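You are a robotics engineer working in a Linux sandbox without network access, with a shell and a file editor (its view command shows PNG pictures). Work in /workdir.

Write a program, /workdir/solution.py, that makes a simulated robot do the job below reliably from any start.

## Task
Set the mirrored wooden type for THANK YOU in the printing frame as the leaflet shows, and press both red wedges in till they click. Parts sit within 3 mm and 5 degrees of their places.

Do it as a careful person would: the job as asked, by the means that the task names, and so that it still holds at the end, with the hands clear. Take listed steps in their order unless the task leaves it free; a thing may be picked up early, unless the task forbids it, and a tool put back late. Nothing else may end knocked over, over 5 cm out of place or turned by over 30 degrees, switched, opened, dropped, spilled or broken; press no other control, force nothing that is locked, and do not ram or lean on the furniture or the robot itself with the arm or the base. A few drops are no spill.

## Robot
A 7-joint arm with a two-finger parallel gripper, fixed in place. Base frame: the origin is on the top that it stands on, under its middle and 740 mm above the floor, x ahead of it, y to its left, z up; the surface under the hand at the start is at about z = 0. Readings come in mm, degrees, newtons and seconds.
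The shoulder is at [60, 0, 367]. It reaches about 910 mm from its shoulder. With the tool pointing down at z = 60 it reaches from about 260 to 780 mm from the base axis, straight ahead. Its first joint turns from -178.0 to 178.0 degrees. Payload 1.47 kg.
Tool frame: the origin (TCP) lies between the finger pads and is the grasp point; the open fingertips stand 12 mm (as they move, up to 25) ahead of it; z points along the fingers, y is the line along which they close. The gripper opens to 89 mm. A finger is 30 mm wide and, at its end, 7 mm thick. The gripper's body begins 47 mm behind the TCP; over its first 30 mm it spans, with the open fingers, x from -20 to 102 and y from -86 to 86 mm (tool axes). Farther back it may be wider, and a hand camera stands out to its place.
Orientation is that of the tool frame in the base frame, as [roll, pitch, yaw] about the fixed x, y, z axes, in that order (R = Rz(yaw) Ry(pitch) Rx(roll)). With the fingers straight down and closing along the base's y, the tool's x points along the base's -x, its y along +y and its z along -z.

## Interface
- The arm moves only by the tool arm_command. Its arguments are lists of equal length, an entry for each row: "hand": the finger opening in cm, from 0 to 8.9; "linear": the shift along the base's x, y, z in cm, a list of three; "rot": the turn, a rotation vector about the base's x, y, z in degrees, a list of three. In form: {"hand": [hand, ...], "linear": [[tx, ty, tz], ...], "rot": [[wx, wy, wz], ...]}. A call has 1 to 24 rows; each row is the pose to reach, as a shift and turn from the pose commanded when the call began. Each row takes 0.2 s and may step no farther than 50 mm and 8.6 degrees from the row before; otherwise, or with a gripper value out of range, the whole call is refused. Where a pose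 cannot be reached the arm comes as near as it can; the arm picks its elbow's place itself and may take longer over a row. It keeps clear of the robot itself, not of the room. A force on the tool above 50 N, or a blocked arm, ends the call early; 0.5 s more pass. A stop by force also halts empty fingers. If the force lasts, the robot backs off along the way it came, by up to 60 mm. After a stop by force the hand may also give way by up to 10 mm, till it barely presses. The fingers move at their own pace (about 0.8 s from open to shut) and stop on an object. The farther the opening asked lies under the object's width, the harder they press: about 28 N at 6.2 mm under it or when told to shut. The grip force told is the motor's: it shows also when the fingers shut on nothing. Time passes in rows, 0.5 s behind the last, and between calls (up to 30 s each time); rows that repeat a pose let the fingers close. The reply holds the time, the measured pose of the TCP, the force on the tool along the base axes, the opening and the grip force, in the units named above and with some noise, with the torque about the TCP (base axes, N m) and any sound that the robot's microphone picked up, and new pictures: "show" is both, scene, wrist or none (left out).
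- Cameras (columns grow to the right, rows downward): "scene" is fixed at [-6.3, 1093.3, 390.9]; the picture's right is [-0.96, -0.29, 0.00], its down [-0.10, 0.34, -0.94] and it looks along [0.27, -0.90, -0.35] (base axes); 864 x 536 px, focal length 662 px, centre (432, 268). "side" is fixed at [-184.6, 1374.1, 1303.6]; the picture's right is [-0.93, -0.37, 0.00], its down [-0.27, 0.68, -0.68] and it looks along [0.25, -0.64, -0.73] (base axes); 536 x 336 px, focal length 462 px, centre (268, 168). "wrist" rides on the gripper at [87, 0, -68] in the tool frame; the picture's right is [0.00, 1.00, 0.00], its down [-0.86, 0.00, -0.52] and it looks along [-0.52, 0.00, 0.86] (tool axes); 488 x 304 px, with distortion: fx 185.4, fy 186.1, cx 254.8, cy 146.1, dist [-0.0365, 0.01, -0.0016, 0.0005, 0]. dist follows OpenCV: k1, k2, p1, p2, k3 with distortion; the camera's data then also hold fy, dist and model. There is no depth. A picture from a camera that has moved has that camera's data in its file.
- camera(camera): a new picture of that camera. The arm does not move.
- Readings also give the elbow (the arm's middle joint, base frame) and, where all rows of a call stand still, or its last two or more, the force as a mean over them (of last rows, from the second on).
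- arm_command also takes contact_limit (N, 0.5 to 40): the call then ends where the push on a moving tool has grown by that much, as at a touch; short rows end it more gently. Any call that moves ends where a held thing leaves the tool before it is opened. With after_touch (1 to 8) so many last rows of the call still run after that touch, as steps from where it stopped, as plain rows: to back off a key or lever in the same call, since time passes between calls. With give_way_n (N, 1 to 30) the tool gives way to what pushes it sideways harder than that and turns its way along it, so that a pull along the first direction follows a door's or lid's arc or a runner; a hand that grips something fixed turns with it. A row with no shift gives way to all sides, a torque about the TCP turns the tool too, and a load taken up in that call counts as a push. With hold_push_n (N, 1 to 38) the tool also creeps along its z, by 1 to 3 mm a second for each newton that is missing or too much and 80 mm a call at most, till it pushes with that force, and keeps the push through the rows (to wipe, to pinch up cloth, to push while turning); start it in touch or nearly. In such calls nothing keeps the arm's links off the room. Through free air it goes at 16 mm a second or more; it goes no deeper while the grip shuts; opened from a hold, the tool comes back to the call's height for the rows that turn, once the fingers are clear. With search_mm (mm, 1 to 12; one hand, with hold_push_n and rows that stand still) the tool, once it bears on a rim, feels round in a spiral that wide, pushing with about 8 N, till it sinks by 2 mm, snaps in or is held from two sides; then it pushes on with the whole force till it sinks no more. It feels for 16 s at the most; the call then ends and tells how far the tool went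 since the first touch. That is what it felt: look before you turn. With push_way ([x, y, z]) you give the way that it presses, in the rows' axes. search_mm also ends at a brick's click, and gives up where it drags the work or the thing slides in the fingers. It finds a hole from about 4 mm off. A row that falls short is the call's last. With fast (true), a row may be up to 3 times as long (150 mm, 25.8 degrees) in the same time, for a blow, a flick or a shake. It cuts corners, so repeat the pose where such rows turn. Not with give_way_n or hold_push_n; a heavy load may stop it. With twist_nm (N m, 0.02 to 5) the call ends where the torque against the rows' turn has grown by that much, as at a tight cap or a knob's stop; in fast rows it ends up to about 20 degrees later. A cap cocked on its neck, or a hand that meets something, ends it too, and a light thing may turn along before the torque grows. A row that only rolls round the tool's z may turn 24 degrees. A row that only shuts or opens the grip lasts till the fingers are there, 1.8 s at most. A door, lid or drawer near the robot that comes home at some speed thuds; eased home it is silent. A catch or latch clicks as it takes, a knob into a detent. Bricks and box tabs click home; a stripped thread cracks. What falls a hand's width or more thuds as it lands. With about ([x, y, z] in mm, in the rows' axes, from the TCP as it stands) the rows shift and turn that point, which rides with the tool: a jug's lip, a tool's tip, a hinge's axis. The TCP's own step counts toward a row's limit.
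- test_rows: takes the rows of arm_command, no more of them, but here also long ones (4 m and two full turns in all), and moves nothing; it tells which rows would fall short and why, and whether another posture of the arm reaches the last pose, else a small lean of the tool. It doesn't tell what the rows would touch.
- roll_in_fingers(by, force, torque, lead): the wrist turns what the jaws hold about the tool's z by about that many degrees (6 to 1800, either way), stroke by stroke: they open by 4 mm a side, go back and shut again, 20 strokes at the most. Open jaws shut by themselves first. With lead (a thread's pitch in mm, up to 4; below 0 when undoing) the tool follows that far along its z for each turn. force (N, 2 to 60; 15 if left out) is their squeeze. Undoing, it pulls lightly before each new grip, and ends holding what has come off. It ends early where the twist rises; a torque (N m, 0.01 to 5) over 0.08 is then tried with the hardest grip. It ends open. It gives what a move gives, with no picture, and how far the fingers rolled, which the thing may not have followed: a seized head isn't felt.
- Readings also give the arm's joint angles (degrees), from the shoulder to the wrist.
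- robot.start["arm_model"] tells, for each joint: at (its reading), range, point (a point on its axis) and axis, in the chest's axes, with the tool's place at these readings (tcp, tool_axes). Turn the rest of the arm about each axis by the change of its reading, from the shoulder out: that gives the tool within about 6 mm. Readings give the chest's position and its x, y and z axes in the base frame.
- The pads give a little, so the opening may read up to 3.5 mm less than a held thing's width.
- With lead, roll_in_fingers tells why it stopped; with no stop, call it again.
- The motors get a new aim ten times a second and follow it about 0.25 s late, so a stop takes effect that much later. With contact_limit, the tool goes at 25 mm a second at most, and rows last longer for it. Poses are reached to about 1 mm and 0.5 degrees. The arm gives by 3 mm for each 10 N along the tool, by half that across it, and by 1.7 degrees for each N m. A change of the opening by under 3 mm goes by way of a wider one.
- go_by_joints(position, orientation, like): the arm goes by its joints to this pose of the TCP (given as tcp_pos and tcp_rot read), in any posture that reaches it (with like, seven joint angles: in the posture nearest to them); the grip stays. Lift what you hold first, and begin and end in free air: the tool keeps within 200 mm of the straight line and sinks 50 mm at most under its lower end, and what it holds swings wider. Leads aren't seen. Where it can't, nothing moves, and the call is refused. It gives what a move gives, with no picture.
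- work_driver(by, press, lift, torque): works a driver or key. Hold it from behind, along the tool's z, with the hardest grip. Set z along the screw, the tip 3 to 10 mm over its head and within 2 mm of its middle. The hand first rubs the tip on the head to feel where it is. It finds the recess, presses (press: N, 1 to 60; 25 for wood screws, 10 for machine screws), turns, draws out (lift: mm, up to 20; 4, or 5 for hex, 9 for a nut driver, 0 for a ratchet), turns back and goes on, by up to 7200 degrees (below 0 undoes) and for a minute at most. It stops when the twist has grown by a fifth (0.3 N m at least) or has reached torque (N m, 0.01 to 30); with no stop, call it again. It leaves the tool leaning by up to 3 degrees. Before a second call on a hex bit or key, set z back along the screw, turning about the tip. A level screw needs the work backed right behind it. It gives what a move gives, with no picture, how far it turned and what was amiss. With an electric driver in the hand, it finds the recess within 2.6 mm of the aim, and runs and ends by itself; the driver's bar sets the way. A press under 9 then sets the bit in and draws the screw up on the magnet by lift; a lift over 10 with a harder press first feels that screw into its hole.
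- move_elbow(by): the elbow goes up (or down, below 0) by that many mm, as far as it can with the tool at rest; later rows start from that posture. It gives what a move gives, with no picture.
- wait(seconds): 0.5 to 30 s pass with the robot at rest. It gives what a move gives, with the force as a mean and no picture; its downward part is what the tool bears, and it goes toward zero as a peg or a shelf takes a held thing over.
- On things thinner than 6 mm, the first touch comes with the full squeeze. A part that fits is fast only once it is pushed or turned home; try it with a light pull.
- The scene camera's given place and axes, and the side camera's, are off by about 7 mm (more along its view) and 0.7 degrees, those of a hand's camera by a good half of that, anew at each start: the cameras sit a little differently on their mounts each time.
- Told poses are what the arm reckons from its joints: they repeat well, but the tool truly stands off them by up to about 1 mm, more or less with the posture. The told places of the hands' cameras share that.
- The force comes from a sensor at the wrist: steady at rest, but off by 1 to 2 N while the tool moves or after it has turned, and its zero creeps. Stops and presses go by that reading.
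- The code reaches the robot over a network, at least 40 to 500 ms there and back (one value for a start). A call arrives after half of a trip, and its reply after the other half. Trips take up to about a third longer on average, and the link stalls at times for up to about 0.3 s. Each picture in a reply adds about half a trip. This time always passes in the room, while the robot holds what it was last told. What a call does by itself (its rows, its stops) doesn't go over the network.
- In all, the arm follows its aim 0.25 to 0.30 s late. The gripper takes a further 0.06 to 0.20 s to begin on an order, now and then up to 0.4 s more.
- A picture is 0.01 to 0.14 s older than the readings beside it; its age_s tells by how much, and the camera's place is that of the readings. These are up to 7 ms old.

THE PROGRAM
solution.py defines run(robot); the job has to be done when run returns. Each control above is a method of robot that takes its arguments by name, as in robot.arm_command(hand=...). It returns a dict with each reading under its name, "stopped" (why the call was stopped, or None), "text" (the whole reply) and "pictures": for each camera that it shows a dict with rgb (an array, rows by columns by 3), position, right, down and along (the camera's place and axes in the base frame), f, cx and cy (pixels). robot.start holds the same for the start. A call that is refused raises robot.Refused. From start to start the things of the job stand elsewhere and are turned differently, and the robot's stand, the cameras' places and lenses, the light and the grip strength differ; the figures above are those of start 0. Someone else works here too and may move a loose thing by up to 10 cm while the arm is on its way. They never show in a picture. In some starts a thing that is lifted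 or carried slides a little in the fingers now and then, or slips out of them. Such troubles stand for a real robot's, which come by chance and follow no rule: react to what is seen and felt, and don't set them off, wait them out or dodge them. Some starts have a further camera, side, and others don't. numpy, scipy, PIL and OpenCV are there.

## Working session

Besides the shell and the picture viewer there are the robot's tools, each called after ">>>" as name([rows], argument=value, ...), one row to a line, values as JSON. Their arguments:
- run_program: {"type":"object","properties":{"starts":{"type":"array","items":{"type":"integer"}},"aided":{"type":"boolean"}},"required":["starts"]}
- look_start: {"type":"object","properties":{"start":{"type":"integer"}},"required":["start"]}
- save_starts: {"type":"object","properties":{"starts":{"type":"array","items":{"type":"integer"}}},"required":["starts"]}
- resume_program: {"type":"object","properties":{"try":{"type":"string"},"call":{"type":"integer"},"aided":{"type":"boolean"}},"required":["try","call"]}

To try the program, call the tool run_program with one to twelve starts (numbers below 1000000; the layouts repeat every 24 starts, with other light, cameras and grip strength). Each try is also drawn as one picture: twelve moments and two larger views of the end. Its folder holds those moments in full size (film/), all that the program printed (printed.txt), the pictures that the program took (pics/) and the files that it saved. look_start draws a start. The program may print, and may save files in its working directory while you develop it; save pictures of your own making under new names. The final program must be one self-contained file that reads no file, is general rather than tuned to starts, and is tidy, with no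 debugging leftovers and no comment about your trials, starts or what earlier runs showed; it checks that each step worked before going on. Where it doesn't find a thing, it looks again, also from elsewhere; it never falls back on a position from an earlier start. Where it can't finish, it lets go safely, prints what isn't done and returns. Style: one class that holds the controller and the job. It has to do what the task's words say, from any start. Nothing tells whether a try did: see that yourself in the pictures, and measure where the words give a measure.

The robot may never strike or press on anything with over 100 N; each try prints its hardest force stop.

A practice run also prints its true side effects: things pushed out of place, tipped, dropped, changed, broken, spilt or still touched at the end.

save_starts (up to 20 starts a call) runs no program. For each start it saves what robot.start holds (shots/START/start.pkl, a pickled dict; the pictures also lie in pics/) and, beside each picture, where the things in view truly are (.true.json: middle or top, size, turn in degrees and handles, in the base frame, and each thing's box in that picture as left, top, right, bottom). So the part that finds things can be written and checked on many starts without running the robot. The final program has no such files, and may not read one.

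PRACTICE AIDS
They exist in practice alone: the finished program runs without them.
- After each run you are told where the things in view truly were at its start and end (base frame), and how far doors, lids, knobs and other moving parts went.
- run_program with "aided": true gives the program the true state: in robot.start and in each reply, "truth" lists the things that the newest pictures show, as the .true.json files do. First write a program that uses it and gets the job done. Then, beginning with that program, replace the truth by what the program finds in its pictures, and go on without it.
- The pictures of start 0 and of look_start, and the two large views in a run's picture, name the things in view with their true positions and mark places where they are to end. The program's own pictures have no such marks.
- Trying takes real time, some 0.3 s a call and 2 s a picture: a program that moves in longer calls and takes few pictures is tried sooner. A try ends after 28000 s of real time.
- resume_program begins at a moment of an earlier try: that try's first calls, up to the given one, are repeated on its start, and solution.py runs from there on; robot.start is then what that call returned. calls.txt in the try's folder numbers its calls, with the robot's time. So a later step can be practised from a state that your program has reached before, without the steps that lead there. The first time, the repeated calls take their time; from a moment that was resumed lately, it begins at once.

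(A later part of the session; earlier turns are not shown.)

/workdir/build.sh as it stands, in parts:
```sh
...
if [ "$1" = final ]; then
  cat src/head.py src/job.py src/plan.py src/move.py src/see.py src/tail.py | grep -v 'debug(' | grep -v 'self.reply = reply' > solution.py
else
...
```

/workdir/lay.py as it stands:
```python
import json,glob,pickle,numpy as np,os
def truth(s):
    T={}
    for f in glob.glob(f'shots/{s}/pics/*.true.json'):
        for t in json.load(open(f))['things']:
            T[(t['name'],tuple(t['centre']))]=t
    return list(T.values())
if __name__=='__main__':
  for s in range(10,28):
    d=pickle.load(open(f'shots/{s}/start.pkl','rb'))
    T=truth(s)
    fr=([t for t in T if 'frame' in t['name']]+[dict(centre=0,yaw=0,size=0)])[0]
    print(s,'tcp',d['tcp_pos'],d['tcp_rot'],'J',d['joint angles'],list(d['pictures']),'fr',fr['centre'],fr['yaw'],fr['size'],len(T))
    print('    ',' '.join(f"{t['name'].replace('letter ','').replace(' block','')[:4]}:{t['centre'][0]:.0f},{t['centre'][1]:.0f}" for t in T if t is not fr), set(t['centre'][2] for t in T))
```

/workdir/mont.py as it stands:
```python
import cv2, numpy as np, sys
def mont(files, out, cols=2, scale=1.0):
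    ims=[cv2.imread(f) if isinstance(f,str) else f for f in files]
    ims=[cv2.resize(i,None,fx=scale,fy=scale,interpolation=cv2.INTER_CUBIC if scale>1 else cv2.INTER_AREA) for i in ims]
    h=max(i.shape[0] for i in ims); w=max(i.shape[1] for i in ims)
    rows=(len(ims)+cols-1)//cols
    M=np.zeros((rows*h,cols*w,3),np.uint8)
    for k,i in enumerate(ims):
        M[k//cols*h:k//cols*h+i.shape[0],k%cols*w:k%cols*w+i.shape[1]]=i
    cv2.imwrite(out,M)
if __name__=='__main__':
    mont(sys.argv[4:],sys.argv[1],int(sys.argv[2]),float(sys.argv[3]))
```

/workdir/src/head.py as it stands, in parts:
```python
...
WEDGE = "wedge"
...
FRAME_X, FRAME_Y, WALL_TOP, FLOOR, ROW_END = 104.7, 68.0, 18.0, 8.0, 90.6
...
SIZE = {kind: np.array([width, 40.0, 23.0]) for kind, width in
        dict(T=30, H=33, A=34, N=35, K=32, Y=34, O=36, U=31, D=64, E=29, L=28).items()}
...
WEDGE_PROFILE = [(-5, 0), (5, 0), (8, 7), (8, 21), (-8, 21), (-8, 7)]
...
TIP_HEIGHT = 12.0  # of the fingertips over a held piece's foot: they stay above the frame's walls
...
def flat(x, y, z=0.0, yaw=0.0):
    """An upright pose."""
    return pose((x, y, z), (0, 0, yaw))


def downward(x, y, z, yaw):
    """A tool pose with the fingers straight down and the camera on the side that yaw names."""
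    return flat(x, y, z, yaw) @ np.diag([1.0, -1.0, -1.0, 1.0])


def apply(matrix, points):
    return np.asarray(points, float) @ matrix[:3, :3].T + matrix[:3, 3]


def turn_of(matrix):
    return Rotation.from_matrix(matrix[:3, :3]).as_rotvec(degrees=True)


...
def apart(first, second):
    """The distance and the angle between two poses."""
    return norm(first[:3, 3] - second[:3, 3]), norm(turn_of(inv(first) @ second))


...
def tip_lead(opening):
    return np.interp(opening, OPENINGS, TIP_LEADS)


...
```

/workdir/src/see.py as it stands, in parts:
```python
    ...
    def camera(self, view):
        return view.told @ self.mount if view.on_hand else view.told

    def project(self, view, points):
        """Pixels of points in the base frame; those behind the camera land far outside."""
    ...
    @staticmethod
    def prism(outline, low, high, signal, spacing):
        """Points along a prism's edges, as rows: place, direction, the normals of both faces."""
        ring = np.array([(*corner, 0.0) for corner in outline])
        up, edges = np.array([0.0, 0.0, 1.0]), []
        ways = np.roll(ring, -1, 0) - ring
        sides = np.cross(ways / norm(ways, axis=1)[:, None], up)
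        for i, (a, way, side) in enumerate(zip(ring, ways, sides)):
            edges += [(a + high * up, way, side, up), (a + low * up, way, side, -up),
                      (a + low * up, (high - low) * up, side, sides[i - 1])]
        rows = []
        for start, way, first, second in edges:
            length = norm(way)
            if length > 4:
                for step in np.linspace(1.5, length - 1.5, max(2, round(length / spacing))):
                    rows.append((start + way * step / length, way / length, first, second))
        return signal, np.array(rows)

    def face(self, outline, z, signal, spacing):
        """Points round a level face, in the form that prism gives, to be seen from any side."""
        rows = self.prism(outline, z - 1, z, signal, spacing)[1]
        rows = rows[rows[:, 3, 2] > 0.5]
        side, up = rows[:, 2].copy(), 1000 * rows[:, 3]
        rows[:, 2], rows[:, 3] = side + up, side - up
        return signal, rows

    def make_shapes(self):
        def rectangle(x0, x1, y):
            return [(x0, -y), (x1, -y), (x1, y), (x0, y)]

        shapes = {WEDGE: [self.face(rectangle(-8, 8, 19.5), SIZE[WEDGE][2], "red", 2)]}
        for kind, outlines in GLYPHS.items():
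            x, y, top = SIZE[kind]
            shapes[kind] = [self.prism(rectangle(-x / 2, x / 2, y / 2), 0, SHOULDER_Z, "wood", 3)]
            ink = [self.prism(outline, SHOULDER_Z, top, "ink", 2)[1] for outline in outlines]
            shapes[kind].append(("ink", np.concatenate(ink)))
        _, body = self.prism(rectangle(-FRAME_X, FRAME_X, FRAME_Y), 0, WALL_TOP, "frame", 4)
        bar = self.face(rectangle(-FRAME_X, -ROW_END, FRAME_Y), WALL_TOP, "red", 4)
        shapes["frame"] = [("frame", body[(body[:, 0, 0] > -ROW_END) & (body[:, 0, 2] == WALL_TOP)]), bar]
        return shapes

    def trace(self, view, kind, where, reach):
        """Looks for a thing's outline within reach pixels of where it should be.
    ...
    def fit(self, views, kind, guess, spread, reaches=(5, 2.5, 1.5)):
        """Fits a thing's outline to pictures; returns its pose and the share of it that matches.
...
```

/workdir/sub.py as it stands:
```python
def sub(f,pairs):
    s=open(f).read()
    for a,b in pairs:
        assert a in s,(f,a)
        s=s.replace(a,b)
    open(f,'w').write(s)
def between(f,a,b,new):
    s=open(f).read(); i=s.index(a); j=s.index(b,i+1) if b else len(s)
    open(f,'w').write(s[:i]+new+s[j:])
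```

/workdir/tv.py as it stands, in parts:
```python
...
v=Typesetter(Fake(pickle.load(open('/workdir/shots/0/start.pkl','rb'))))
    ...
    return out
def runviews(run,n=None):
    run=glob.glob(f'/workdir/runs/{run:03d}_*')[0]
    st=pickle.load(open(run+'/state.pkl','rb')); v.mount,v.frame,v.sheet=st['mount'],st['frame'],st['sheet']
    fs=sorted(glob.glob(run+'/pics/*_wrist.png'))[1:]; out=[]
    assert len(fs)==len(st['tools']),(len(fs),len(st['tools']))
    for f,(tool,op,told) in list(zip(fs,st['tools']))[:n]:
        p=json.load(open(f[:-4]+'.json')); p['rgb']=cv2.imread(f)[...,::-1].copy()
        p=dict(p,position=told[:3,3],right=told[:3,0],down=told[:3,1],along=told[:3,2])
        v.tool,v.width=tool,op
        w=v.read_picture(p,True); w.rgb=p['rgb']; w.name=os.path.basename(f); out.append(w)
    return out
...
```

>>> run_program(starts=[8,0,17])

```text
start 8: the program ran to its end; ended at 653 s after 430 calls; force stops 0; side effects: none; picture: runs/009_start8/film.png
truly, at the start (base frame, mm): letter t block middle [282.0, 519.0, 12.0], turned 116.0 degrees; letter h block middle [298.0, 178.0, 12.0], turned -49.0 degrees; letter a block middle [205.0, 553.0, 12.0], turned 58.0 degrees; letter n block middle [-30.0, 337.0, 12.0], turned 66.0 degrees; letter k block middle [75.0, 613.0, 12.0], turned -63.0 degrees; letter y block middle [232.0, 293.0, 12.0], turned 153.0 degrees; letter o block middle [230.0, 726.0, 12.0], turned -72.0 degrees; letter u block middle [216.0, 640.0, 12.0], turned 9.0 degrees; diamond block middle [246.0, 447.0, 12.0], turned 12.0 degrees; locking wedge middle [281.0, 364.0, 11.0], turned -172.0 degrees; locking wedge middle [162.0, 626.0, 11.0], turned 51.0 degrees; printing frame middle [95.0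, 430.0, 9.0], turned -90.0 degrees; printing leaflet middle [443.0, 499.0, 133.0], turned -92.0 degrees; letter l block middle [100.0, 115.0, 12.0], turned -84.0 degrees
truly, at the end (base frame, mm): letter t block middle [129.0, 354.0, 20.0], turned -90.0 degrees; letter h block middle [129.0, 386.0, 20.0], turned -90.0 degrees; letter a block middle [129.0, 419.0, 20.0], turned -90.0 degrees; letter n block middle [129.0, 454.0, 20.0], turned 90.0 degrees; letter k block middle [129.0, 487.0, 20.0], turned -90.0 degrees; letter y block middle [62.0, 356.0, 20.0], turned -90.0 degrees; letter o block middle [62.0, 391.0, 20.0], turned -90.0 degrees; letter u block middle [62.0, 424.0, 20.0], turned -90.0 degrees; diamond block middle [62.0, 472.0, 20.0], turned 90.0 degrees; locking wedge middle [129.0, 512.0, 19.0], turned 90.0 degrees; locking wedge middle [-36.0, 553.0, 11.0], turned 100.0 degrees; printing frame middle [95.0, 430.0, 9.0], turned -90.0 degrees; letter e block middle [98.0, 745.0, 12.0], turned -94.0 degrees
, -0.0001, 1.0]]; heard: snap
[476]   home [-1.1  0.   0.2] [-0.7 -2.5  8. ] snap
[479]   frame [-0.5  0.1 -0.4] -0.03 0.79
[479]   sits wedge [-0.7 -0.3] 0.21 0.68
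[481]   stock  2 leads []
[481] pick wedge [230. 534.   0.] 80.03 0.77 open 55.00 twist -7.56 stage False
[491]   grip [0.2 0.  0.2] [0.  0.1 0.1] 0.40 (4, -8, 20)
wedge: the piece has slid in the fingers.
[491] put down [-35.6 551.8   0. ] -80.40
[502]   stock  2 leads []
[504]   stock w(-36,551,0.82) 2 leads []
[504] pick wedge [-35.9 551.3   0. ] 100.00 0.82 open 55.00 twist -0.13 stage False
[514]   grip [-0.   0.  -0.1] [-0.  -0.  -0.1] 0.34 (4, -8, 20)
wedge: the piece has slid in the fingers.
[514] put down [-34.7 551.9   0. ] -80.10
[524]   stock  2 leads []
[526]   stock w(-35,553,0.82) 2 leads []
[526] pick wedge [-35.3 552.8   0. ] 99.92 0.82 open 55.00 twist -0.14 stage False
[535]   grip [0.1 0.  0.1] [-0.   0.1  0.2] 0.40 (4, -8, 20)
wedge: the piece has slid in the fingers.
[535] put down [-34.5 552.    0. ] -79.80
[547]   stock w(-34,553,0.80) 2 leads []
[547] pick wedge [-34.5 552.8   0. ] 100.15 0.80 open 55.00 twist -0.45 stage False
[557]   grip [0.2 0.  0.3] [-0.   0.2  0.1] 0.43 (4, -8, 20)
wedge: the piece has slid in the fingers.
[557] put down [-33.9 552.1   0. ] -79.80
[567]   stock w(-35,552,0.77) 2 leads []
[567] pick wedge [-34.6 552.3   0. ] 100.40 0.77 open 55.00 twist -0.66 stage False
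[577]   grip [ 0.3 -0.   0.4] [-0.   0.2 -0. ] 0.40 (4, -8, 20)
wedge: the piece has slid in the fingers.
[577] put down [-34.6 551.9   0. ] -79.90
[588]   stock w(-35,552,0.82) 2 leads []
[588] pick wedge [-35.2 552.4   0. ] 100.00 0.82 open 55.00 twist -0.22 stage False
[597]   grip [-7.8  0.   5.2] [ 0.  19.9  0. ] 0.41 (4, -8, 20)
wedge: the piece has slid in the fingers.
[597] put down [-34.2 552.    0. ] -80.00
[608]   stock w(-34,552,0.84) 2 leads []
[608] pick wedge [-33.9 552.    0. ] 100.20 0.84 open 55.00 twist -0.53 stage False
[618]   grip [ 0.4 -0.   0.6] [ 0.   0.3 -0.1] 0.37 (4, -8, 20)
wedge: the piece has slid in the fingers.
[618] put down [-34.6 552.    0. ] -79.90
[628]   stock  2 leads []
[630]   stock w(-35,552,0.79) 2 leads []
[630] pick wedge [-34.7 552.1   0. ] 99.87 0.79 open 55.00 twist -0.14 stage False
[640]   grip [-1.9 -0.   0.5] [-0.  10.1 -0.1] 0.42 (4, -8, 20)
wedge: the piece has slid in the fingers.
[640] put down [-34.9 551.9   0. ] -80.10
[650]   stock  2 leads []
Not done: wedge could not be set. Still to set: wedge.
[653] cpu 38.47 views 79

start 0: the program ran to its end; ended at 472 s after 260 calls; force stops 0; side effects: none; picture: runs/009_start0/film.png
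truly, at the start (base frame, mm): letter t block middle [270.0, 619.0, 12.0], turned 126.0 degrees; letter h block middle [329.0, 436.0, 12.0], turned -167.0 degrees; letter a block middle [348.0, 523.0, 12.0], turned -141.0 degrees; letter n block middle [272.0, 150.0, 12.0], turned 24.0 degrees; letter k block middle [45.0, 602.0, 12.0], turned -108.0 degrees; letter y block middle [169.0, -45.0, 12.0], turned -3.0 degrees; letter o block middle [240.0, 535.0, 12.0], turned 65.0 degrees; letter u block middle [351.0, 606.0, 12.0], turned -13.0 degrees; diamond block middle [398.0, 67.0, 12.0], turned -111.0 degrees; locking wedge middle [294.0, 76.0, 11.0], turned -39.0 degrees; locking wedge middle [66.0, 513.0, 11.0], turned -113.0 degrees; printing frame middle [195.0, 330.0, 9.0], turned -90.0 degrees; letter e block middle [198.0, 645.0, 12.0], turned -94.0 degrees; letter l block middle [200.0, 15.0, 12.0], turned -84.0 degrees
truly, at the end (base frame, mm): letter t block middle [229.0, 254.0, 20.0], turned -90.0 degrees; letter h block middle [229.0, 285.0, 20.0], turned -90.0 degrees; letter a block middle [229.0, 319.0, 20.0], turned -90.0 degrees; letter n block middle [229.0, 353.0, 20.0], turned 90.0 degrees; letter k block middle [229.0, 387.0, 20.0], turned -90.0 degrees; letter y block middle [162.0, 256.0, 20.0], turned -90.0 degrees; letter o block middle [162.0, 291.0, 20.0], turned 90.0 degrees; letter u block middle [162.0, 324.0, 20.0], turned -90.0 degrees; diamond block middle [162.0, 371.0, 20.0], turned -90.0 degrees; locking wedge middle [162.0, 412.0, 19.0], turned 90.0 degrees; locking wedge middle [229.0, 412.0, 19.0], turned -90.0 degrees; printing frame middle [195.0, 330.0, 9.0], turned -90.0 degrees; letter l block middle [200.0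, 15.0, 12.0], turned -84.0 degrees; printing leaflet middle [537.0, 363.0, 133.0], turned -95.0 degrees; letter e block middle [198.0, 645.0, 12.0], turned -94.0 degrees
 tool's z of: [240.0, -200.0]; chest position: [0.1, 0.1, 367.0]; chest axes: [[1.0, 0.0, 0.0], [0.0, 1.0, 0.0], [0.0, 0.0, 1.0]]; heard: snap; stopped in row 6: the force on the tool changed by as much as was asked; the commanded pose now lies on the row's line, as far along as the tool got
[422]   home [-1.5 -0.7  0.1] [ 0.3  3.4 -3.2] snap
[426]   frame [-0.3  0.4 -1.1] -0.05 0.92
[426]   sits wedge [-1.  -0.3] 0.11 0.66
[432]   stock L(202,15,0.89) w(295,76,1.00) 3 leads [(217, 434)]
[432] pick wedge [295.4  76.3   0. ] 141.28 1.00 open 55.00 twist 54.78 stage False
[446]   grip [0.4 0.  0.5] [0.  0.3 0.1] 0.53 (4, -8, 20)
[446]   frame [-0.3 -0.2 -1.1] 0.15 0.64
[446]   seat room 1.76 aside 0
[451]   depth 5.65 [0.1 0.1 0.2]
[454]   !! t: 453.8; tcp_pos: [161.2, 424.4, 44.6]; tcp_rot: [179.8, 0.3, 90.5]; force: [-3.3, -2.6, 10.2]; torque: [0.03, -0.06, -0.08]; gripper_width: 38.8; finger_force: 24.7; joint angles: [61.5, 30.2, 12.4, 133.4, -20.8, 18.4, 1.7]; elbow: [142.0, 174.0, 594.8]; joints allow a turn about the tool's z of: [230.0, -210.0]; chest position: [0.1, 0.1, 367.0]; chest axes: [[1.0, 0.0, 0.0001], [0.0, 1.0, 0.0001], [-0.0001, -0.0001, 1.0]]; heard: snap
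[454]   home [-1.1 -0.8  0.7] [-3.3 -2.6 10.2] snap
[458]   frame [-4.2  0.2 -1. ] -0.02 0.66
[458]   sits wedge [ 4.  -0.2] 0.10 0.70
[461]   frame [ 3.1 -1.9  0.1] 0.22 0.98
[461]   sits wedge [0.7 1.4] 0.12 0.70
[463]   frame [ 1.1  1.1 -0.9] -0.23 1.00
[463]   sits T [0.1 3.2] 0.53 0.72
[466]   frame [ 0.8 -0.4 -1.2] -0.08 1.00
[466]   sits T [-0.3 -0.2] 0.61 0.93
[466]   frame [-0.7  0.4 -0.9] 0.08 1.00
[466]   sits H [-0.   0.2] 0.19 0.89
[466]   frame [ 0.   0.  -0.9] -0.01 1.00
[466]   sits A [-0.  -0.1] 0.23 0.92
[466]   frame [ 0.  -0.  -0.9] -0.00 1.00
[466]   sits N [0.1 0.6] 0.73 0.90
[466]   frame [ 0.  -0.  -0.9] 0.00 1.00
[466]   sits K [-0.1  0.3] 0.09 0.90
[466]   frame [-0.   0.  -0.9] 0.00 1.00
[466]   sits Y [-0.2  0.7] 0.13 0.00
[469]   frame [-0.8 -0.5 -0. ] 0.02 1.00
[469]   sits Y [ 1.1 -0.3] 0.41 0.92
[469]   frame [ 0.8  0.5 -0.9] -0.02 1.00
[469]   sits O [0.4 0.3] 0.78 0.96
[469]   frame [ 0.   0.  -0.9] 0.00 1.00
[469]   sits U [0.4 0.5] 0.26 0.96
[469]   frame [-0.  -0.  -0.9] -0.00 1.00
[469]   sits D [0.8 0.6] 0.06 0.91
[469]   frame [ 0.  -0.  -0.9] -0.00 1.00
[469]   sits wedge [-0.7 -0.2] 0.17 0.61
[469]   frame [-0.   0.  -0.9] 0.00 1.00
[469]   sits wedge [-0.  -0.2] 0.33 0.73
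THANK YOU is set and both wedges have clicked.
[472] cpu 26.74 views 50

start 17: the program ran to its end; ended at 523 s after 325 calls; force stops 0; side effects: none; picture: runs/009_start17/film.png
truly, at the start (base frame, mm): letter t block middle [519.0, 62.0, 12.0], turned -125.0 degrees; letter h block middle [232.0, 8.0, 12.0], turned -143.0 degrees; letter a block middle [530.0, 227.0, 12.0], turned -25.0 degrees; letter n block middle [199.0, 95.0, 12.0], turned -171.0 degrees; letter k block middle [322.0, 366.0, 12.0], turned -95.0 degrees; letter y block middle [407.0, -47.0, 12.0], turned -172.0 degrees; letter o block middle [533.0, 334.0, 12.0], turned 42.0 degrees; letter u block middle [467.0, 281.0, 12.0], turned -102.0 degrees; diamond block middle [434.0, -142.0, 12.0], turned -169.0 degrees; locking wedge middle [588.0, 254.0, 11.0], turned -104.0 degrees; locking wedge middle [451.0, 89.0, 11.0], turned 59.0 degrees; printing leaflet middle [678.0, 3.0, 133.0], turned -138.0 degrees; printing frame middle [371.0, 166.0, 9.0], turned -135.0 degrees; letter l block middle [152.0, -60.0, 12.0], turned -129.0 degrees
truly, at the end (base frame, mm): letter t block middle [341.0, 89.0, 20.0], turned -135.0 degrees; letter h block middle [364.0, 111.0, 20.0], turned -135.0 degrees; letter a block middle [387.0, 135.0, 20.0], turned -135.0 degrees; letter n block middle [412.0, 159.0, 20.0], turned -135.0 degrees; letter k block middle [436.0, 183.0, 20.0], turned -135.0 degrees; letter y block middle [295.0, 138.0, 20.0], turned -135.0 degrees; letter o block middle [320.0, 162.0, 20.0], turned 45.0 degrees; letter u block middle [344.0, 186.0, 20.0], turned -135.0 degrees; diamond block middle [377.0, 219.0, 20.0], turned -135.0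 degrees; locking wedge middle [588.0, 254.0, 11.0], turned -104.0 degrees; locking wedge middle [491.0, 92.0, 11.0], turned 30.0 degrees; printing leaflet middle [678.0, 3.0, 133.0], turned -138.0 degrees; printing frame middle [371.0, 166.0, 9.0], turned -135.0 degrees; letter e block middle [596.0, 387.0, 12.0], turned -139.0 degrees; letter l block middle [152.0, -60.0, 12.0], turned -129.0 degrees
4]   stock D(375,-61,0.94) 5 leads [(411, -165)]
[334] pick D [374.9 -60.7   0. ] 19.99 0.94 open 56.00 twist -30.90 stage False
[345]   grip [-0.8 -0.1  1.4] [-0.   0.3 -0.3] 0.87 (0, 0, 0)
[345]   frame [-0.2  0.1  0.1] 0.03 1.00
[345]   seat room 1.30 aside 0
[350]   depth 5.95 [-0.2  0.  -0.2]
[354]   home [-0.1  0.4  1.4] [0.8 1.5 2.3] 
[357]   frame [ 0.  -0.1  0.2] -0.02 1.00
[357]   sits D [1.5 0.3] 0.16 0.95
[359]   stock  4 leads [(411, -165)]
[359] pick wedge [450.8  89.    0. ] 58.69 1.00 open 49.00 twist -44.85 stage False
wedge: the piece has slid in the fingers.
[369] put down [490.4  91.6   0. ] -149.70
[379]   stock w(490,92,0.89) 4 leads [(411, -165)]
[379] pick wedge [489.7  91.6   0. ] 30.12 0.89 open 55.00 twist -17.69 stage False
wedge: the piece has slid in the fingers.
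[389] put down [490.3  91.9   0. ] -150.20
[400]   stock w(491,92,1.00) 4 leads [(411, -165)]
[400] pick wedge [491.2  92.    0. ] 29.70 1.00 open 55.00 twist -17.27 stage False
[409]   grip [ 0.1 -0.   0.2] [-0.   0.1 -0.1] 0.33 (4, -8, 20)
wedge: the piece has slid in the fingers.
[409] put down [490.2  92.2   0. ] -150.20
[420]   stock w(490,92,0.96) 4 leads [(411, -165)]
[420] pick wedge [490.2  92.1   0. ] 30.31 0.96 open 55.00 twist -17.82 stage False
wedge: the piece has slid in the fingers.
[429] put down [490.3  91.8   0. ] -150.20
[440]   stock w(491,92,0.98) 4 leads [(411, -165)]
[440] pick wedge [490.8  92.    0. ] 29.20 0.98 open 55.00 twist -16.78 stage False
wedge: the piece has slid in the fingers.
[450] put down [490.3  92.    0. ] -149.80
[460]   stock w(491,92,0.86) 4 leads [(411, -165)]
[460] pick wedge [491.1  92.3   0. ] 29.76 0.86 open 55.00 twist -17.29 stage False
wedge: the piece has slid in the fingers.
[470] put down [490.3  92.    0. ] -150.30
[480]   stock w(490,92,0.86) 4 leads [(411, -165)]
[480] pick wedge [490.2  92.    0. ] 29.83 0.86 open 55.00 twist -17.37 stage False
[490]   grip [ 4.6  0.  -1.1] [  0.  -10.8  -0. ] 0.33 (4, -8, 20)
wedge: the piece has slid in the fingers.
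[490] put down [490.3  92.1   0. ] -150.10
[501]   stock w(491,92,1.00) 4 leads [(411, -165)]
[501] pick wedge [490.7  92.    0. ] 30.33 1.00 open 55.00 twist -17.87 stage False
[510]   grip [ 1.2  0.  -1.3] [-0.   9.8 -0.1] 0.29 (4, -8, 20)
wedge: the piece has slid in the fingers.
[510] put down [490.3  92.    0. ] -150.30
[521]   stock w(491,92,0.95) 4 leads [(411, -165)]
Not done: wedge could not be set. Still to set: wedge, wedge.
[523] cpu 30.13 views 54
```

```bash
cd /workdir; ls runs/009_start8; cut -c1-200 runs/009_start8/printed.txt | head -150; grep -c . runs/009_start*/printed.txt
```

```text
calls.txt
film
film.png
pics
printed.txt
solution.py
state.pkl
[0] survey [100. 428.] -94.00 0.7764042 [356. 504.] -92.00 0.86979717
[20] mount [-0.3 -5.8 -3.7  0.1  0.1  0.2] n [2, 3, 2, 2, 2, 2] rms 0.09
[20] mount [-0.4 -5.8 -3.8  0.1  0.1  0.2] n [2, 2, 3, 2, 2, 2] rms 0.09
[20] calibrated [ 95.7 429.1] -89.90 0.99 [-0.4 -5.8 -3.8] [0.1 0.1 0.2]
[20]   stock  0 leads [(97, 753), (225, 737), (74, 623), (214, 648), (217, 570), (-29, 343), (254, 437), (235, 299), (297, 189)]
[20]   stock A(205,551,0.89) D(246,445,0.90) Y(232,291,0.88) U(215,638,0.86) T(282,517,0.84) O(229,723,0.77) w(161,622,1.00) w(280,362,1.00) 8 leads [(296, 177), (102, 729), (89, 610), (-29, 343)]
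[20]   stock  8 leads [(101, 749), (78, 620), (-30, 339), (304, 186)]
[20]   stock N(-30,335,0.94) 9 leads [(87, 743), (61, 610), (296, 177)]
[20]   stock K(75,613,0.94) A(206,552,0.90) U(216,639,0.87) w(161,625,0.96) 10 leads [(297, 179), (87, 743)]
[20]   stock D(247,446,0.92) T(283,518,0.95) w(282,363,0.98) 10 leads [(299, 180), (101, 732)]
[20]   stock D(247,446,0.92) 10 leads [(101, 736), (299, 180)]
[31]   stock T(283,517,0.94) D(247,445,0.90) U(216,639,0.84) 10 leads [(103, 735), (299, 180)]
[31] pick T [283.  517.4   0. ] 116.36 0.94 open 56.00 twist 130.09 stage False
[44]   grip [ 1.  -0.3 -0.2] [-0.   0.8  0.2] 0.87 (0, 0, 0)
[44]   frame [ 0.2 -0.7 -0.5] -0.10 1.00
[44]   seat room 2.27 aside 0
[48]   depth 6.07 [0.6 0.5 0.3]
[51]   home [ 0.2 -0.4  0.7] [ 0.3  1.3 -0.3] 
[54]   frame [-0.   0.7 -0.5] -0.05 0.98
[54]   sits T [-0.  -0.1] 0.45 0.95
[54] search H [299.6 180.3  12. ] 1 6 6
[57]   stock Y(231,292,0.91) H(298,178,0.92) 10 leads [(103, 735)]
[61]   stock H(297,177,0.93) 10 leads [(103, 735)]
[61] pick H [297.4 177.4   0. ] 131.05 0.93 open 56.00 twist -94.00 stage False
[72]   grip [-0.3  0.4  0.7] [-0.  -0.3 -0. ] 0.84 (0, 0, 0)
[72]   frame [ 0.1 -0.  -0.7] 0.09 0.96
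[72]   seat room 1.45 aside 0
[76]   depth 6.10 [-0.2  0.7 -0.6]
[79]   home [-0.7  0.3  1.3] [ 0.4  2.3 -0.1] 
[82]   frame [-0.3 -0.2 -0.5] -0.07 0.94
[82]   sits H [ 0.1 -0.1] 0.35 0.97
[88]   stock A(206,551,0.94) D(247,445,0.89) K(75,612,0.88) 9 leads [(99, 732)]
[88] pick A [206.1 551.5   0. ] 57.42 0.94 open 56.00 twist -162.23 stage False
[100]   grip [ 0.4 -0.1  1.1] [ 0.  -0.2 -0. ] 0.77 (0, 0, 0)
[100]   frame [ 0.2 -0.  -0.6] 0.08 0.98
[100]   seat room 0.96 aside 0
[105]   depth 5.98 [ 0.2  0.3 -0.1]
[108]   home [-0.7 -0.2  1.1] [-0.4  2.8  2.1] 
[111]   frame [ 0.3 -0.1 -0.5] 0.03 0.99
[111]   sits A [-0.1 -0.1] 0.18 0.95
[113]   stock N(-30,336,0.91) 8 leads [(99, 732)]
[113] pick N [-30.1 336.4   0. ] 65.47 0.91 open 56.00 twist 39.47 stage False
[123]   grip [-0.7 -0.3  0.6] [ 0.   0.1 -0.2] 0.73 (0, 0, 0)
[123]   frame [-0.6 -0.2 -0.9] -0.09 0.99
[123]   seat room 1.78 aside 0
[128]   depth 5.96 [ 0.4 -0.2 -0.3]
[131]   home [-0.4  0.   0.8] [-0.3  1.9  0. ] 
[134]   frame [ 0.2  0.5 -0.6] 0.09 0.99
[134]   sits N [ 0.3 -0.3] 0.37 0.95
[136]   stock K(75,613,0.91) U(216,639,0.86) w(162,625,0.86) 7 leads [(99, 732)]
[136] pick K [ 75.3 612.7   0. ] -62.50 0.91 open 56.00 twist -28.83 stage False
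[146]   grip [-0.1 -0.4 -0. ] [ 0.  -0.6  0.2] 0.68 (4, -8, 20)
[146]   frame [-0.  -0.4 -0.8] -0.13 0.88
[146]   seat room 3.10 aside 0
[152]   depth 5.83 [ 0.  -0.3 -0.2]
[156]   home [-0.2 -0.2  0.7] [ 0.5  2.6 -0.3] 
[159]   frame [-0.5  0.5 -0.3] 0.06 0.99
[159]   sits K [0.1 0.1] 0.22 0.92
[163]   stock Y(232,291,0.94) D(246,446,0.88) w(281,362,1.00) 6 leads [(99, 732)]
[163] pick Y [232.1 291.5   0. ] 152.90 0.94 open 56.00 twist 86.38 stage False
[175]   grip [ 0.3 -0.1  0.3] [0.  0.5 0.2] 0.92 (0, 0, 0)
[175]   frame [ 0.  -0.3 -0.8] 0.09 1.00
[175]   seat room 2.36 aside 0
[179]   depth 5.95 [-0.3 -0.1  0.1]
[182]   home [0.4 0.3 0.3] [-0.2  0.5  0.1] 
[186]   frame [ 0.3  0.  -0.5] -0.06 1.00
[186]   sits Y [0.5 0.1] 0.05 0.94
[193]   stock U(217,638,0.90) O(231,724,0.88) E(99,743,0.80) w(163,624,1.00) 6 leads []
[193] pick O [231.3 724.4   0. ] 108.88 0.88 open 56.00 twist 147.55 stage True
[201] put down [245.3 560.1   0. ] 103.88
[211] straighten [84.0, 38.1, -13.5, 110.4, 41.0, 24.1, 114.1]
[215]    -> [82.6, -8.8, 2.4, 119.4, 0.5, 69.5, 113.9]
[220]   stock U(215,639,0.95) O(245,561,0.94) D(247,445,0.91) w(162,624,1.00) 6 leads []
[220] pick O [245.1 561.    0. ] 103.94 0.94 open 56.00 twist -32.20 stage False
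[231]   grip [-0.6 -0.   0.6] [ 0.  -0.1 -0.1] 0.87 (0, 0, 0)
[231]   frame [-0.   0.1 -0.8] 0.04 1.00
[231]   seat room 1.85 aside 0
[235]   depth 5.95 [ 0.5 -0.1  0. ]
[238]   home [-0.   0.3  0.8] [-0.9  1.  -0.2] 
[242]   frame [ 0.  -0.2 -1. ] -0.02 1.00
[242]   sits O [ 0.1 -0.2] 0.21 0.97
[246]   stock U(216,638,0.93) w(162,624,1.00) 5 leads []
[246] pick U [215.7 638.2   0. ] 9.32 0.93 open 56.00 twist -112.83 stage False
[257]   grip [ 1.  -0.   0.3] [ 0.  -0.3  0.1] 0.77 (0, 0, 0)
[257]   frame [ 0.   0.2 -0.8] 0.06 0.98
[257]   seat room 2.11 aside 0
[261]   depth 6.18 [ 0.1  0.3 -0.3]
[265]   home [ 0.4 -0.2  0.4] [ 0.   0.8 -0.2] 
[267]   frame [-0.4 -0.1 -0.7] -0.02 1.00
[267]   sits U [ 0.4 -0.3] 0.21 0.96
[271]   stock D(247,446,0.92) w(282,363,1.00) 4 leads []
[271] pick D [246.6 445.8   0. ] 12.58 0.92 open 56.00 twist 54.70 stage False
[281]   grip [-0.7  0.1  0.9] [ 0.   0.3 -0.2] 0.85 (0, 0, 0)
[281]   frame [ 0.   0.3 -0.6] -0.03 1.00
[281]   seat room 2.11 aside 0
[286]   depth 5.45 [-0.1 -0.1 -0.5]
[289]   home [0.7 0.  0.7] [-0.6  0.8 -0.5] 
[292]   frame [ 0.1  0.  -0.4] -0.01 1.00
[292]   sits D [0.9 0. ] 0.30 0.95
[295]   stock E(99,744,0.87) w(163,625,1.00) 3 leads []
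[295] pick wedge [162.6 625.    0. ] 50.56 1.00 open 55.00 twist 29.67 stage False
[304]   grip [-1.9 -0.   0.4] [-0.  10.  -0.1] 0.49 (4, -8, 20)
wedge: the piece has slid in the fingers.
[304] put down [230.2 533.5   0. ] -99.90
[315]   stock  3 leads []
[317]   stock  3 leads []
[321]   stock w(229,533,0.96) 3 leads []
[321] pick wedge [281.7 362.6   0. ] 7.96 1.00 open 55.00 twist -128.35 stage False
[332]   grip [-0.1 -0.  -0.1] [ 0.  -0.1  0.1] 0.47 (4, -8, 20)
wedge: the piece has slid in the fingers.
[332] put down [142.9 614.4   0. ] -89.90
[343]   stock w(143,616,0.80) 3 leads []
[345]   stock w(143,616,1.00) w(230,534,1.00) 3 leads []
[345] pick wedge [229.9 534.3   0. ] 79.96 1.00 open 55.00 twist -7.47 stage False
[354]   grip [ 0.2 -0.   0.3] [-0.   0.2 -0.1] 0.49 (4, -8, 20)
wedge: the piece has slid in the fingers.
[354] put down [229.8 533.6   0. ] -100.10
[365]   stock w(143,616,1.00) 3 leads []
[366]   stock w(143,615,1.00) w(230,533,0.88) 3 leads []
[368]   stock w(143,616,0.80) 3 leads []
[371]   stock w(143,615,1.00) 3 leads []
[374]   stock w(143,616,0.88) 3 leads []
[374] pick wedge [142.7 615.8   0. ] 89.89 0.88 open 55.00 twist -7.43 stage False
[383]   grip [-2.   0.   0.2] [ 0.  10.   0.1] 0.47 (4, -8, 20)
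wedge: the piece has slid in the fingers.
[383] put down [142.9 614.4   0. ] -89.70
[394]   stock w(143,615,0.84) 3 leads []
[396]   stock w(143,615,1.00) w(230,534,0.77) 3 leads []
[399]   stock w(143,615,0.88) 3 leads []
[399] pick wedge [143.2 615.2   0. ] 90.49 0.88 open 55.00 twist -8.06 stage False
[408]   grip [0.  0.  4.6] [  0.  -20.1  -0.1] 0.44 (4, -8, 20)
wedge: the piece has slid in the fingers.
[408] put down [143.8 614.3   0. ] -89.90
[419]   stock w(144,615,0.79) 3 leads []
[419] pick wedge [143.8 614.9   0. ] 90.08 0.79 open 55.00 twist -7.72 stage False
[428]   grip [-1.9 -0.   0.4] [-0. 10. -0.] 0.47 (4, -8, 20)
wedge: the piece has slid in the fingers.
[428] put down [142.9 614.4   0. ] -89.90
[440]   stock w(143,616,0.96) 3 leads []
[440] pick wedge [142.9 615.6   0. ] 90.12 0.96 open 55.00 twist -7.67 stage False
[448]   grip [ 0.2 -0.   0.2] [-0.   0.1 -0. ] 0.46 (4, -8, 20)
wedge: the piece has slid in the fingers.
[448] put down [143.6 614.3   0. ] -89.90
[459]   stock w(144,614,0.98) 3 leads []
[459] pick wedge [143.6 614.3   0. ] 90.21 0.98 open 55.00 twist -7.83 stage False
[468]   grip [ 0. -0.  0.] [-0.   0.  -0.1] 0.50 (4, -8, 20)
[468]   frame [ 0.7 -0.3 -0.5] -0.07 0.76
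[468]   seat room 2.10 aside 0
[473]   depth 5.99 [0.5 0.  0. ]
[476]   !! t: 475.5; tcp_pos: [129.1, 521.9, 44.4]; tcp_rot: [-179.9, 0.1, 90.1]; force: [-0.7, -2.5, 8.0]; torque: [-0.12, 0.05, -0.02]; gripper_width: 38.8; finger_force: 24.0; joint angles: [69.4, 
runs/009_start0/printed.txt:172
runs/009_start17/printed.txt:158
runs/009_start8/printed.txt:199
```

```bash
cd /workdir; sed -i "s/def runviews(run,n=None):/def runviews(run,start,n=None):/; s/run=glob.glob(f'\/workdir\/runs\/{run:03d}_\*')\[0\]/run=f'\/workdir\/runs\/{run:03d}_start{start}'/" tv.py
cat > t9.py <<'E'
exec(open('tv.py').read())
ims=[]
for st in (8,0,17):
    W=runviews(9,st)
    H=[w for w in W if 37<w.opening<39.4]
    for w in H[:2]:
        ims.append(cv2.resize(w.rgb[90:250,150:350,::-1],None,fx=2.6,fy=2.6,interpolation=cv2.INTER_CUBIC))
        c=v.project(w,apply(w.tool,(10,0,3))).astype(int); print(st,w.name,w.rgb[c[1],c[0]],w.signal['red'][c[1]-20:c[1]+20:2,c[0]])
mont(ims,'v/a.png',3,1)
E
python3 t9.py
```

```text
8 221_wrist.png [129  54  48] [0.42 0.48 0.49 0.48 0.48 0.48 0.48 0.46 0.47 0.52 0.58 0.62 0.65 0.69 0.7  0.69 0.58 0.25 0.08 0.09]
8 242_wrist.png [121  52  47] [0.33 0.46 0.47 0.47 0.47 0.47 0.47 0.46 0.46 0.49 0.53 0.57 0.62 0.66 0.68 0.68 0.65 0.44 0.14 0.06]
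0 251_wrist.png [127  40  34] [0.62 0.6  0.6  0.61 0.6  0.59 0.59 0.61 0.73 0.8  0.8  0.8  0.81 0.85 0.79 0.39 0.11 0.11 0.1  0.06]
0 268_wrist.png [96 36 32] [0.35 0.51 0.54 0.54 0.56 0.57 0.57 0.57 0.57 0.56 0.58 0.66 0.73 0.77 0.79 0.79 0.81 0.72 0.32 0.1 ]
17 264_wrist.png [100  44  42] [0.26 0.47 0.53 0.53 0.54 0.54 0.54 0.53 0.52 0.51 0.49 0.52 0.56 0.58 0.59 0.59 0.61 0.62 0.47 0.16]
17 278_wrist.png [95 40 38] [0.25 0.47 0.52 0.53 0.53 0.53 0.53 0.52 0.52 0.51 0.5  0.53 0.56 0.59 0.58 0.59 0.6  0.63 0.49 0.19]
```

View /workdir/v/a.png

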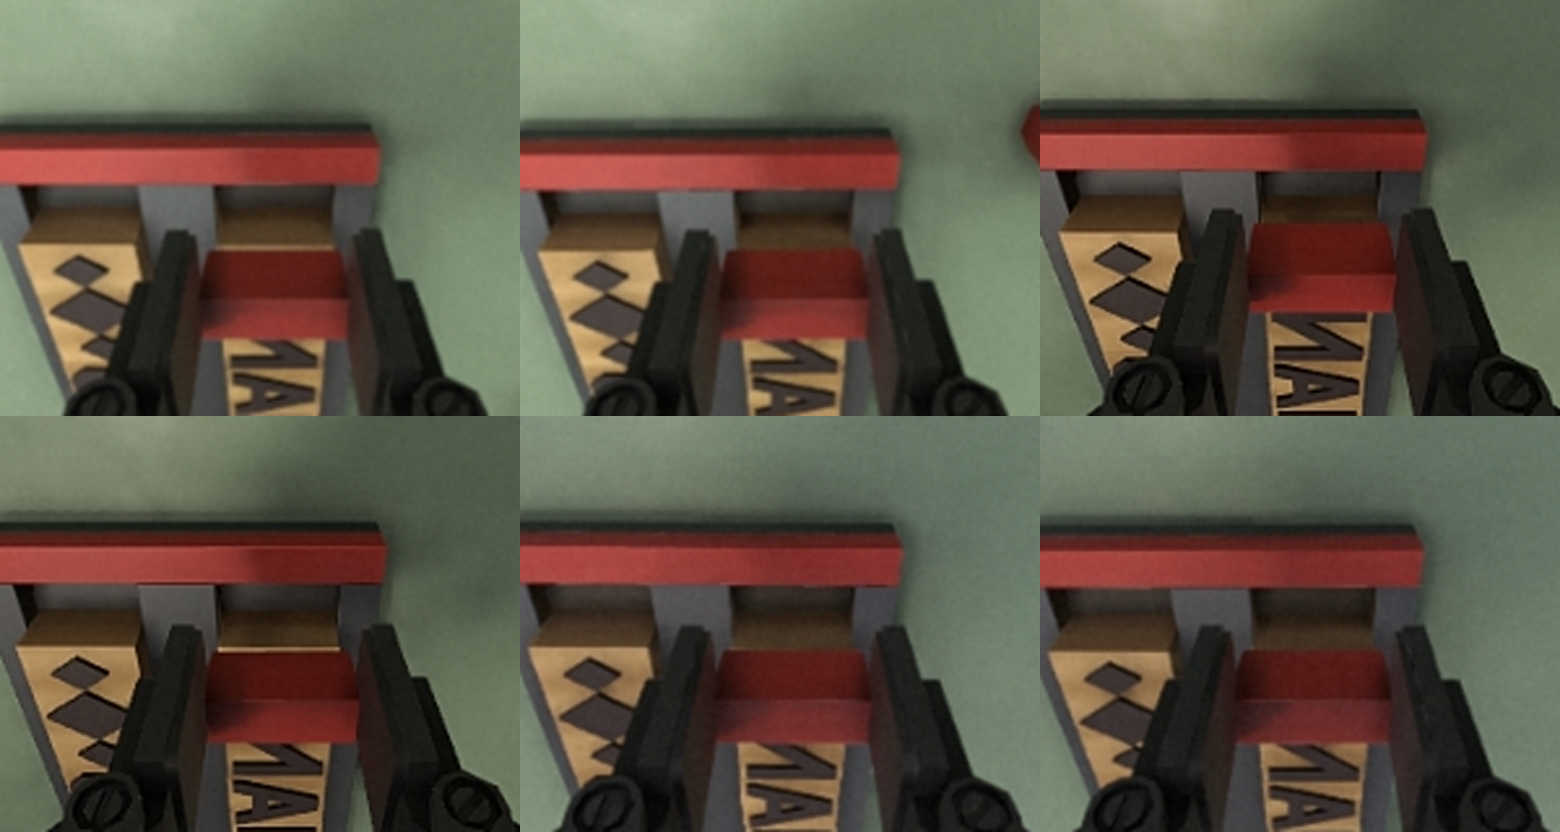

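```bash
cd /workdir; python3 - <<'E'
from sub import *
between('src/see.py','    def face(self','    def make_shapes','')
sub('src/see.py',[('signal, spacing):\n        """Points along','signal, spacing, axes=(0, 1, 2)):\n        """Points along'),
('return signal, np.array(rows)','return signal, np.array(rows)[..., axes]'),
('self.face(rectangle(-8, 8, 19.5), SIZE[WEDGE][2], "red", 2)','self.prism(WEDGE_PROFILE, -19.5, 19.5, "red", 2, (0, 2, 1))'),
('''        bar = self.face(rectangle(-FRAME_X, -ROW_END, FRAME_Y), WALL_TOP, "red", 4)''','''        _, bar = self.prism(rectangle(-FRAME_X, -ROW_END, FRAME_Y), FLOOR, WALL_TOP, "red", 4)'''),
(''' == WALL_TOP)]), bar]''',''' == WALL_TOP)]),
                           ("red", bar[(bar[:, 0, 0] < -ROW_END - 1) | (bar[:, 0, 2] == WALL_TOP)])]''')])
E
cat > t9.py <<'E'
exec(open('tv.py').read())
W=runviews(9,8)
P=flat(162.2,624.6,0,50.6); P2=flat(281.4,362.7,0,7.5)
sets=[]
for p in (P,P2):
    U=[w for w in W[:32] if v.fit([w],WEDGE,p,(2,2,0,0,0,3),(2,1.5))[1]>.5 and apart(p,v.camera(w))[0]<260]
    sets+=[(w,p) for w in U]
print(len(sets))
H=[w for w in W if 37<w.opening<39.4][:3]
for a,h in product((3,4,5,6),(5,7,9,11,14)):
    prof=[(-a,0),(a,0),(8,h),(8,21),(-8,21),(-8,h)]
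    v.shapes[WEDGE]=[v.prism(prof,-19.5,19.5,'red',2,(0,2,1))]
    e=[];Q=[]
    for w,p in sets:
        q,s=v.fit([w],WEDGE,p,(2,2,0,0,0,3),(2,1.5)); hit,n=v.trace(w,WEDGE,q,1.5); Q.append((inv(p)@q)[:2,3])
        e+=list(((hit[:,3:5]-v.project(w,apply(q,hit[:,:3])))*hit[:,5:]).sum(1))
    o=''
    for w in H:
        g=w.tool@inv(downward(-10,0,TIP_HEIGHT+tip_lead(39),180)); p,q=v.fit([w],WEDGE,g,(3,1,3,0,6,1),(3,2,1.5)); c=inv(g)@p; o+=f' {c[:3,3].round(1)} {turn_of(c)[1]:.1f} {q:.2f}'
    print(a,h,round(np.mean(e),2),round(np.mean(np.abs(e)),3),np.std(Q,0),o)
E
python3 t9.py
```

```text
13
3 5 -0.24 0.3 [0.52 0.47]  [-0.1  0.  -0.2] -0.1 0.37 [ 0. -0.  0.] -0.0 0.39 [ 0.4 -0.   0.5] 0.3 0.40
3 7 -0.17 0.321 [0.53 0.51]  [-0.1  0.  -0.2] -0.1 0.33 [ 0. -0.  0.] -0.0 0.34 [ 0.4 -0.   0.5] 0.3 0.36
3 9 -0.14 0.304 [0.47 0.56]  [-0.1  0.  -0.2] -0.1 0.32 [ 0. -0.  0.] -0.0 0.34 [ 0.4 -0.   0.5] 0.3 0.36
3 11 -0.11 0.292 [0.47 0.59]  [-0.1  0.  -0.2] -0.1 0.31 [ 0. -0.  0.] -0.0 0.34 [ 0.4 -0.   0.5] 0.3 0.36
3 14 -0.08 0.317 [0.58 0.6 ]  [-0.1  0.  -0.2] -0.1 0.32 [ 0. -0.  0.] -0.0 0.35 [ 0.4 -0.   0.5] 0.3 0.37
4 5 -0.25 0.305 [0.52 0.45]  [-0.1  0.  -0.2] -0.1 0.33 [ 0. -0.  0.] -0.0 0.34 [ 0.4 -0.   0.5] 0.3 0.35
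4 7 -0.21 0.292 [0.46 0.49]  [-0.1  0.  -0.2] -0.1 0.32 [ 0. -0.  0.] -0.0 0.34 [ 0.4 -0.   0.5] 0.3 0.35
4 9 -0.19 0.271 [0.39 0.54]  [-0.1  0.  -0.2] -0.1 0.31 [ 0. -0.  0.] -0.0 0.34 [ 0.4 -0.   0.5] 0.3 0.35
4 11 -0.15 0.253 [0.37 0.57]  [-0.1  0.  -0.2] -0.1 0.31 [ 0. -0.  0.] -0.0 0.34 [ 0.4 -0.   0.5] 0.3 0.36
4 14 -0.1 0.245 [0.36 0.59]  [-0.1  0.  -0.2] -0.1 0.32 [ 0. -0.  0.] -0.0 0.35 [ 0.4 -0.   0.5] 0.3 0.36
5 5 -0.28 0.326 [0.48 0.42]  [-0.1  0.  -0.2] -0.1 0.32 [ 0. -0.  0.] -0.0 0.34 [ 0.4 -0.   0.5] 0.3 0.35
5 7 -0.26 0.309 [0.38 0.44]  [-0.1  0.  -0.2] -0.1 0.32 [ 0. -0.  0.] -0.0 0.34 [ 0.4 -0.   0.5] 0.3 0.35
5 9 -0.24 0.288 [0.32 0.47]  [-0.1  0.  -0.2] -0.1 0.31 [ 0. -0.  0.] -0.0 0.33 [ 0.4 -0.   0.5] 0.3 0.35
5 11 -0.21 0.265 [0.33 0.51]  [-0.1  0.  -0.2] -0.1 0.31 [ 0. -0.  0.] -0.0 0.34 [ 0.4 -0.   0.5] 0.3 0.35
5 14 -0.17 0.243 [0.32 0.53]  [-0.1  0.  -0.2] -0.1 0.32 [ 0. -0.  0.] -0.0 0.35 [ 0.4 -0.   0.5] 0.3 0.37
6 5 -0.32 0.364 [0.49 0.39]  [-0.1  0.  -0.2] -0.1 0.32 [ 0. -0.  0.] -0.0 0.34 [ 0.4 -0.   0.5] 0.3 0.35
6 7 -0.3 0.348 [0.45 0.38]  [-0.1  0.  -0.2] -0.1 0.32 [ 0. -0.  0.] -0.0 0.34 [ 0.4 -0.   0.5] 0.3 0.35
6 9 -0.28 0.329 [0.45 0.39]  [-0.1  0.  -0.2] -0.1 0.31 [ 0. -0.  0.] -0.0 0.33 [ 0.4 -0.   0.5] 0.3 0.35
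6 11 -0.26 0.307 [0.44 0.41]  [-0.1  0.  -0.2] -0.1 0.31 [ 0. -0.  0.] -0.0 0.34 [ 0.4 -0.   0.5] 0.3 0.35
6 14 -0.22 0.273 [0.42 0.44]  [-0.1  0.  -0.2] -0.1 0.32 [ 0. -0.  0.] -0.0 0.34 [ 0.4 -0.   0.5] 0.3 0.37
```

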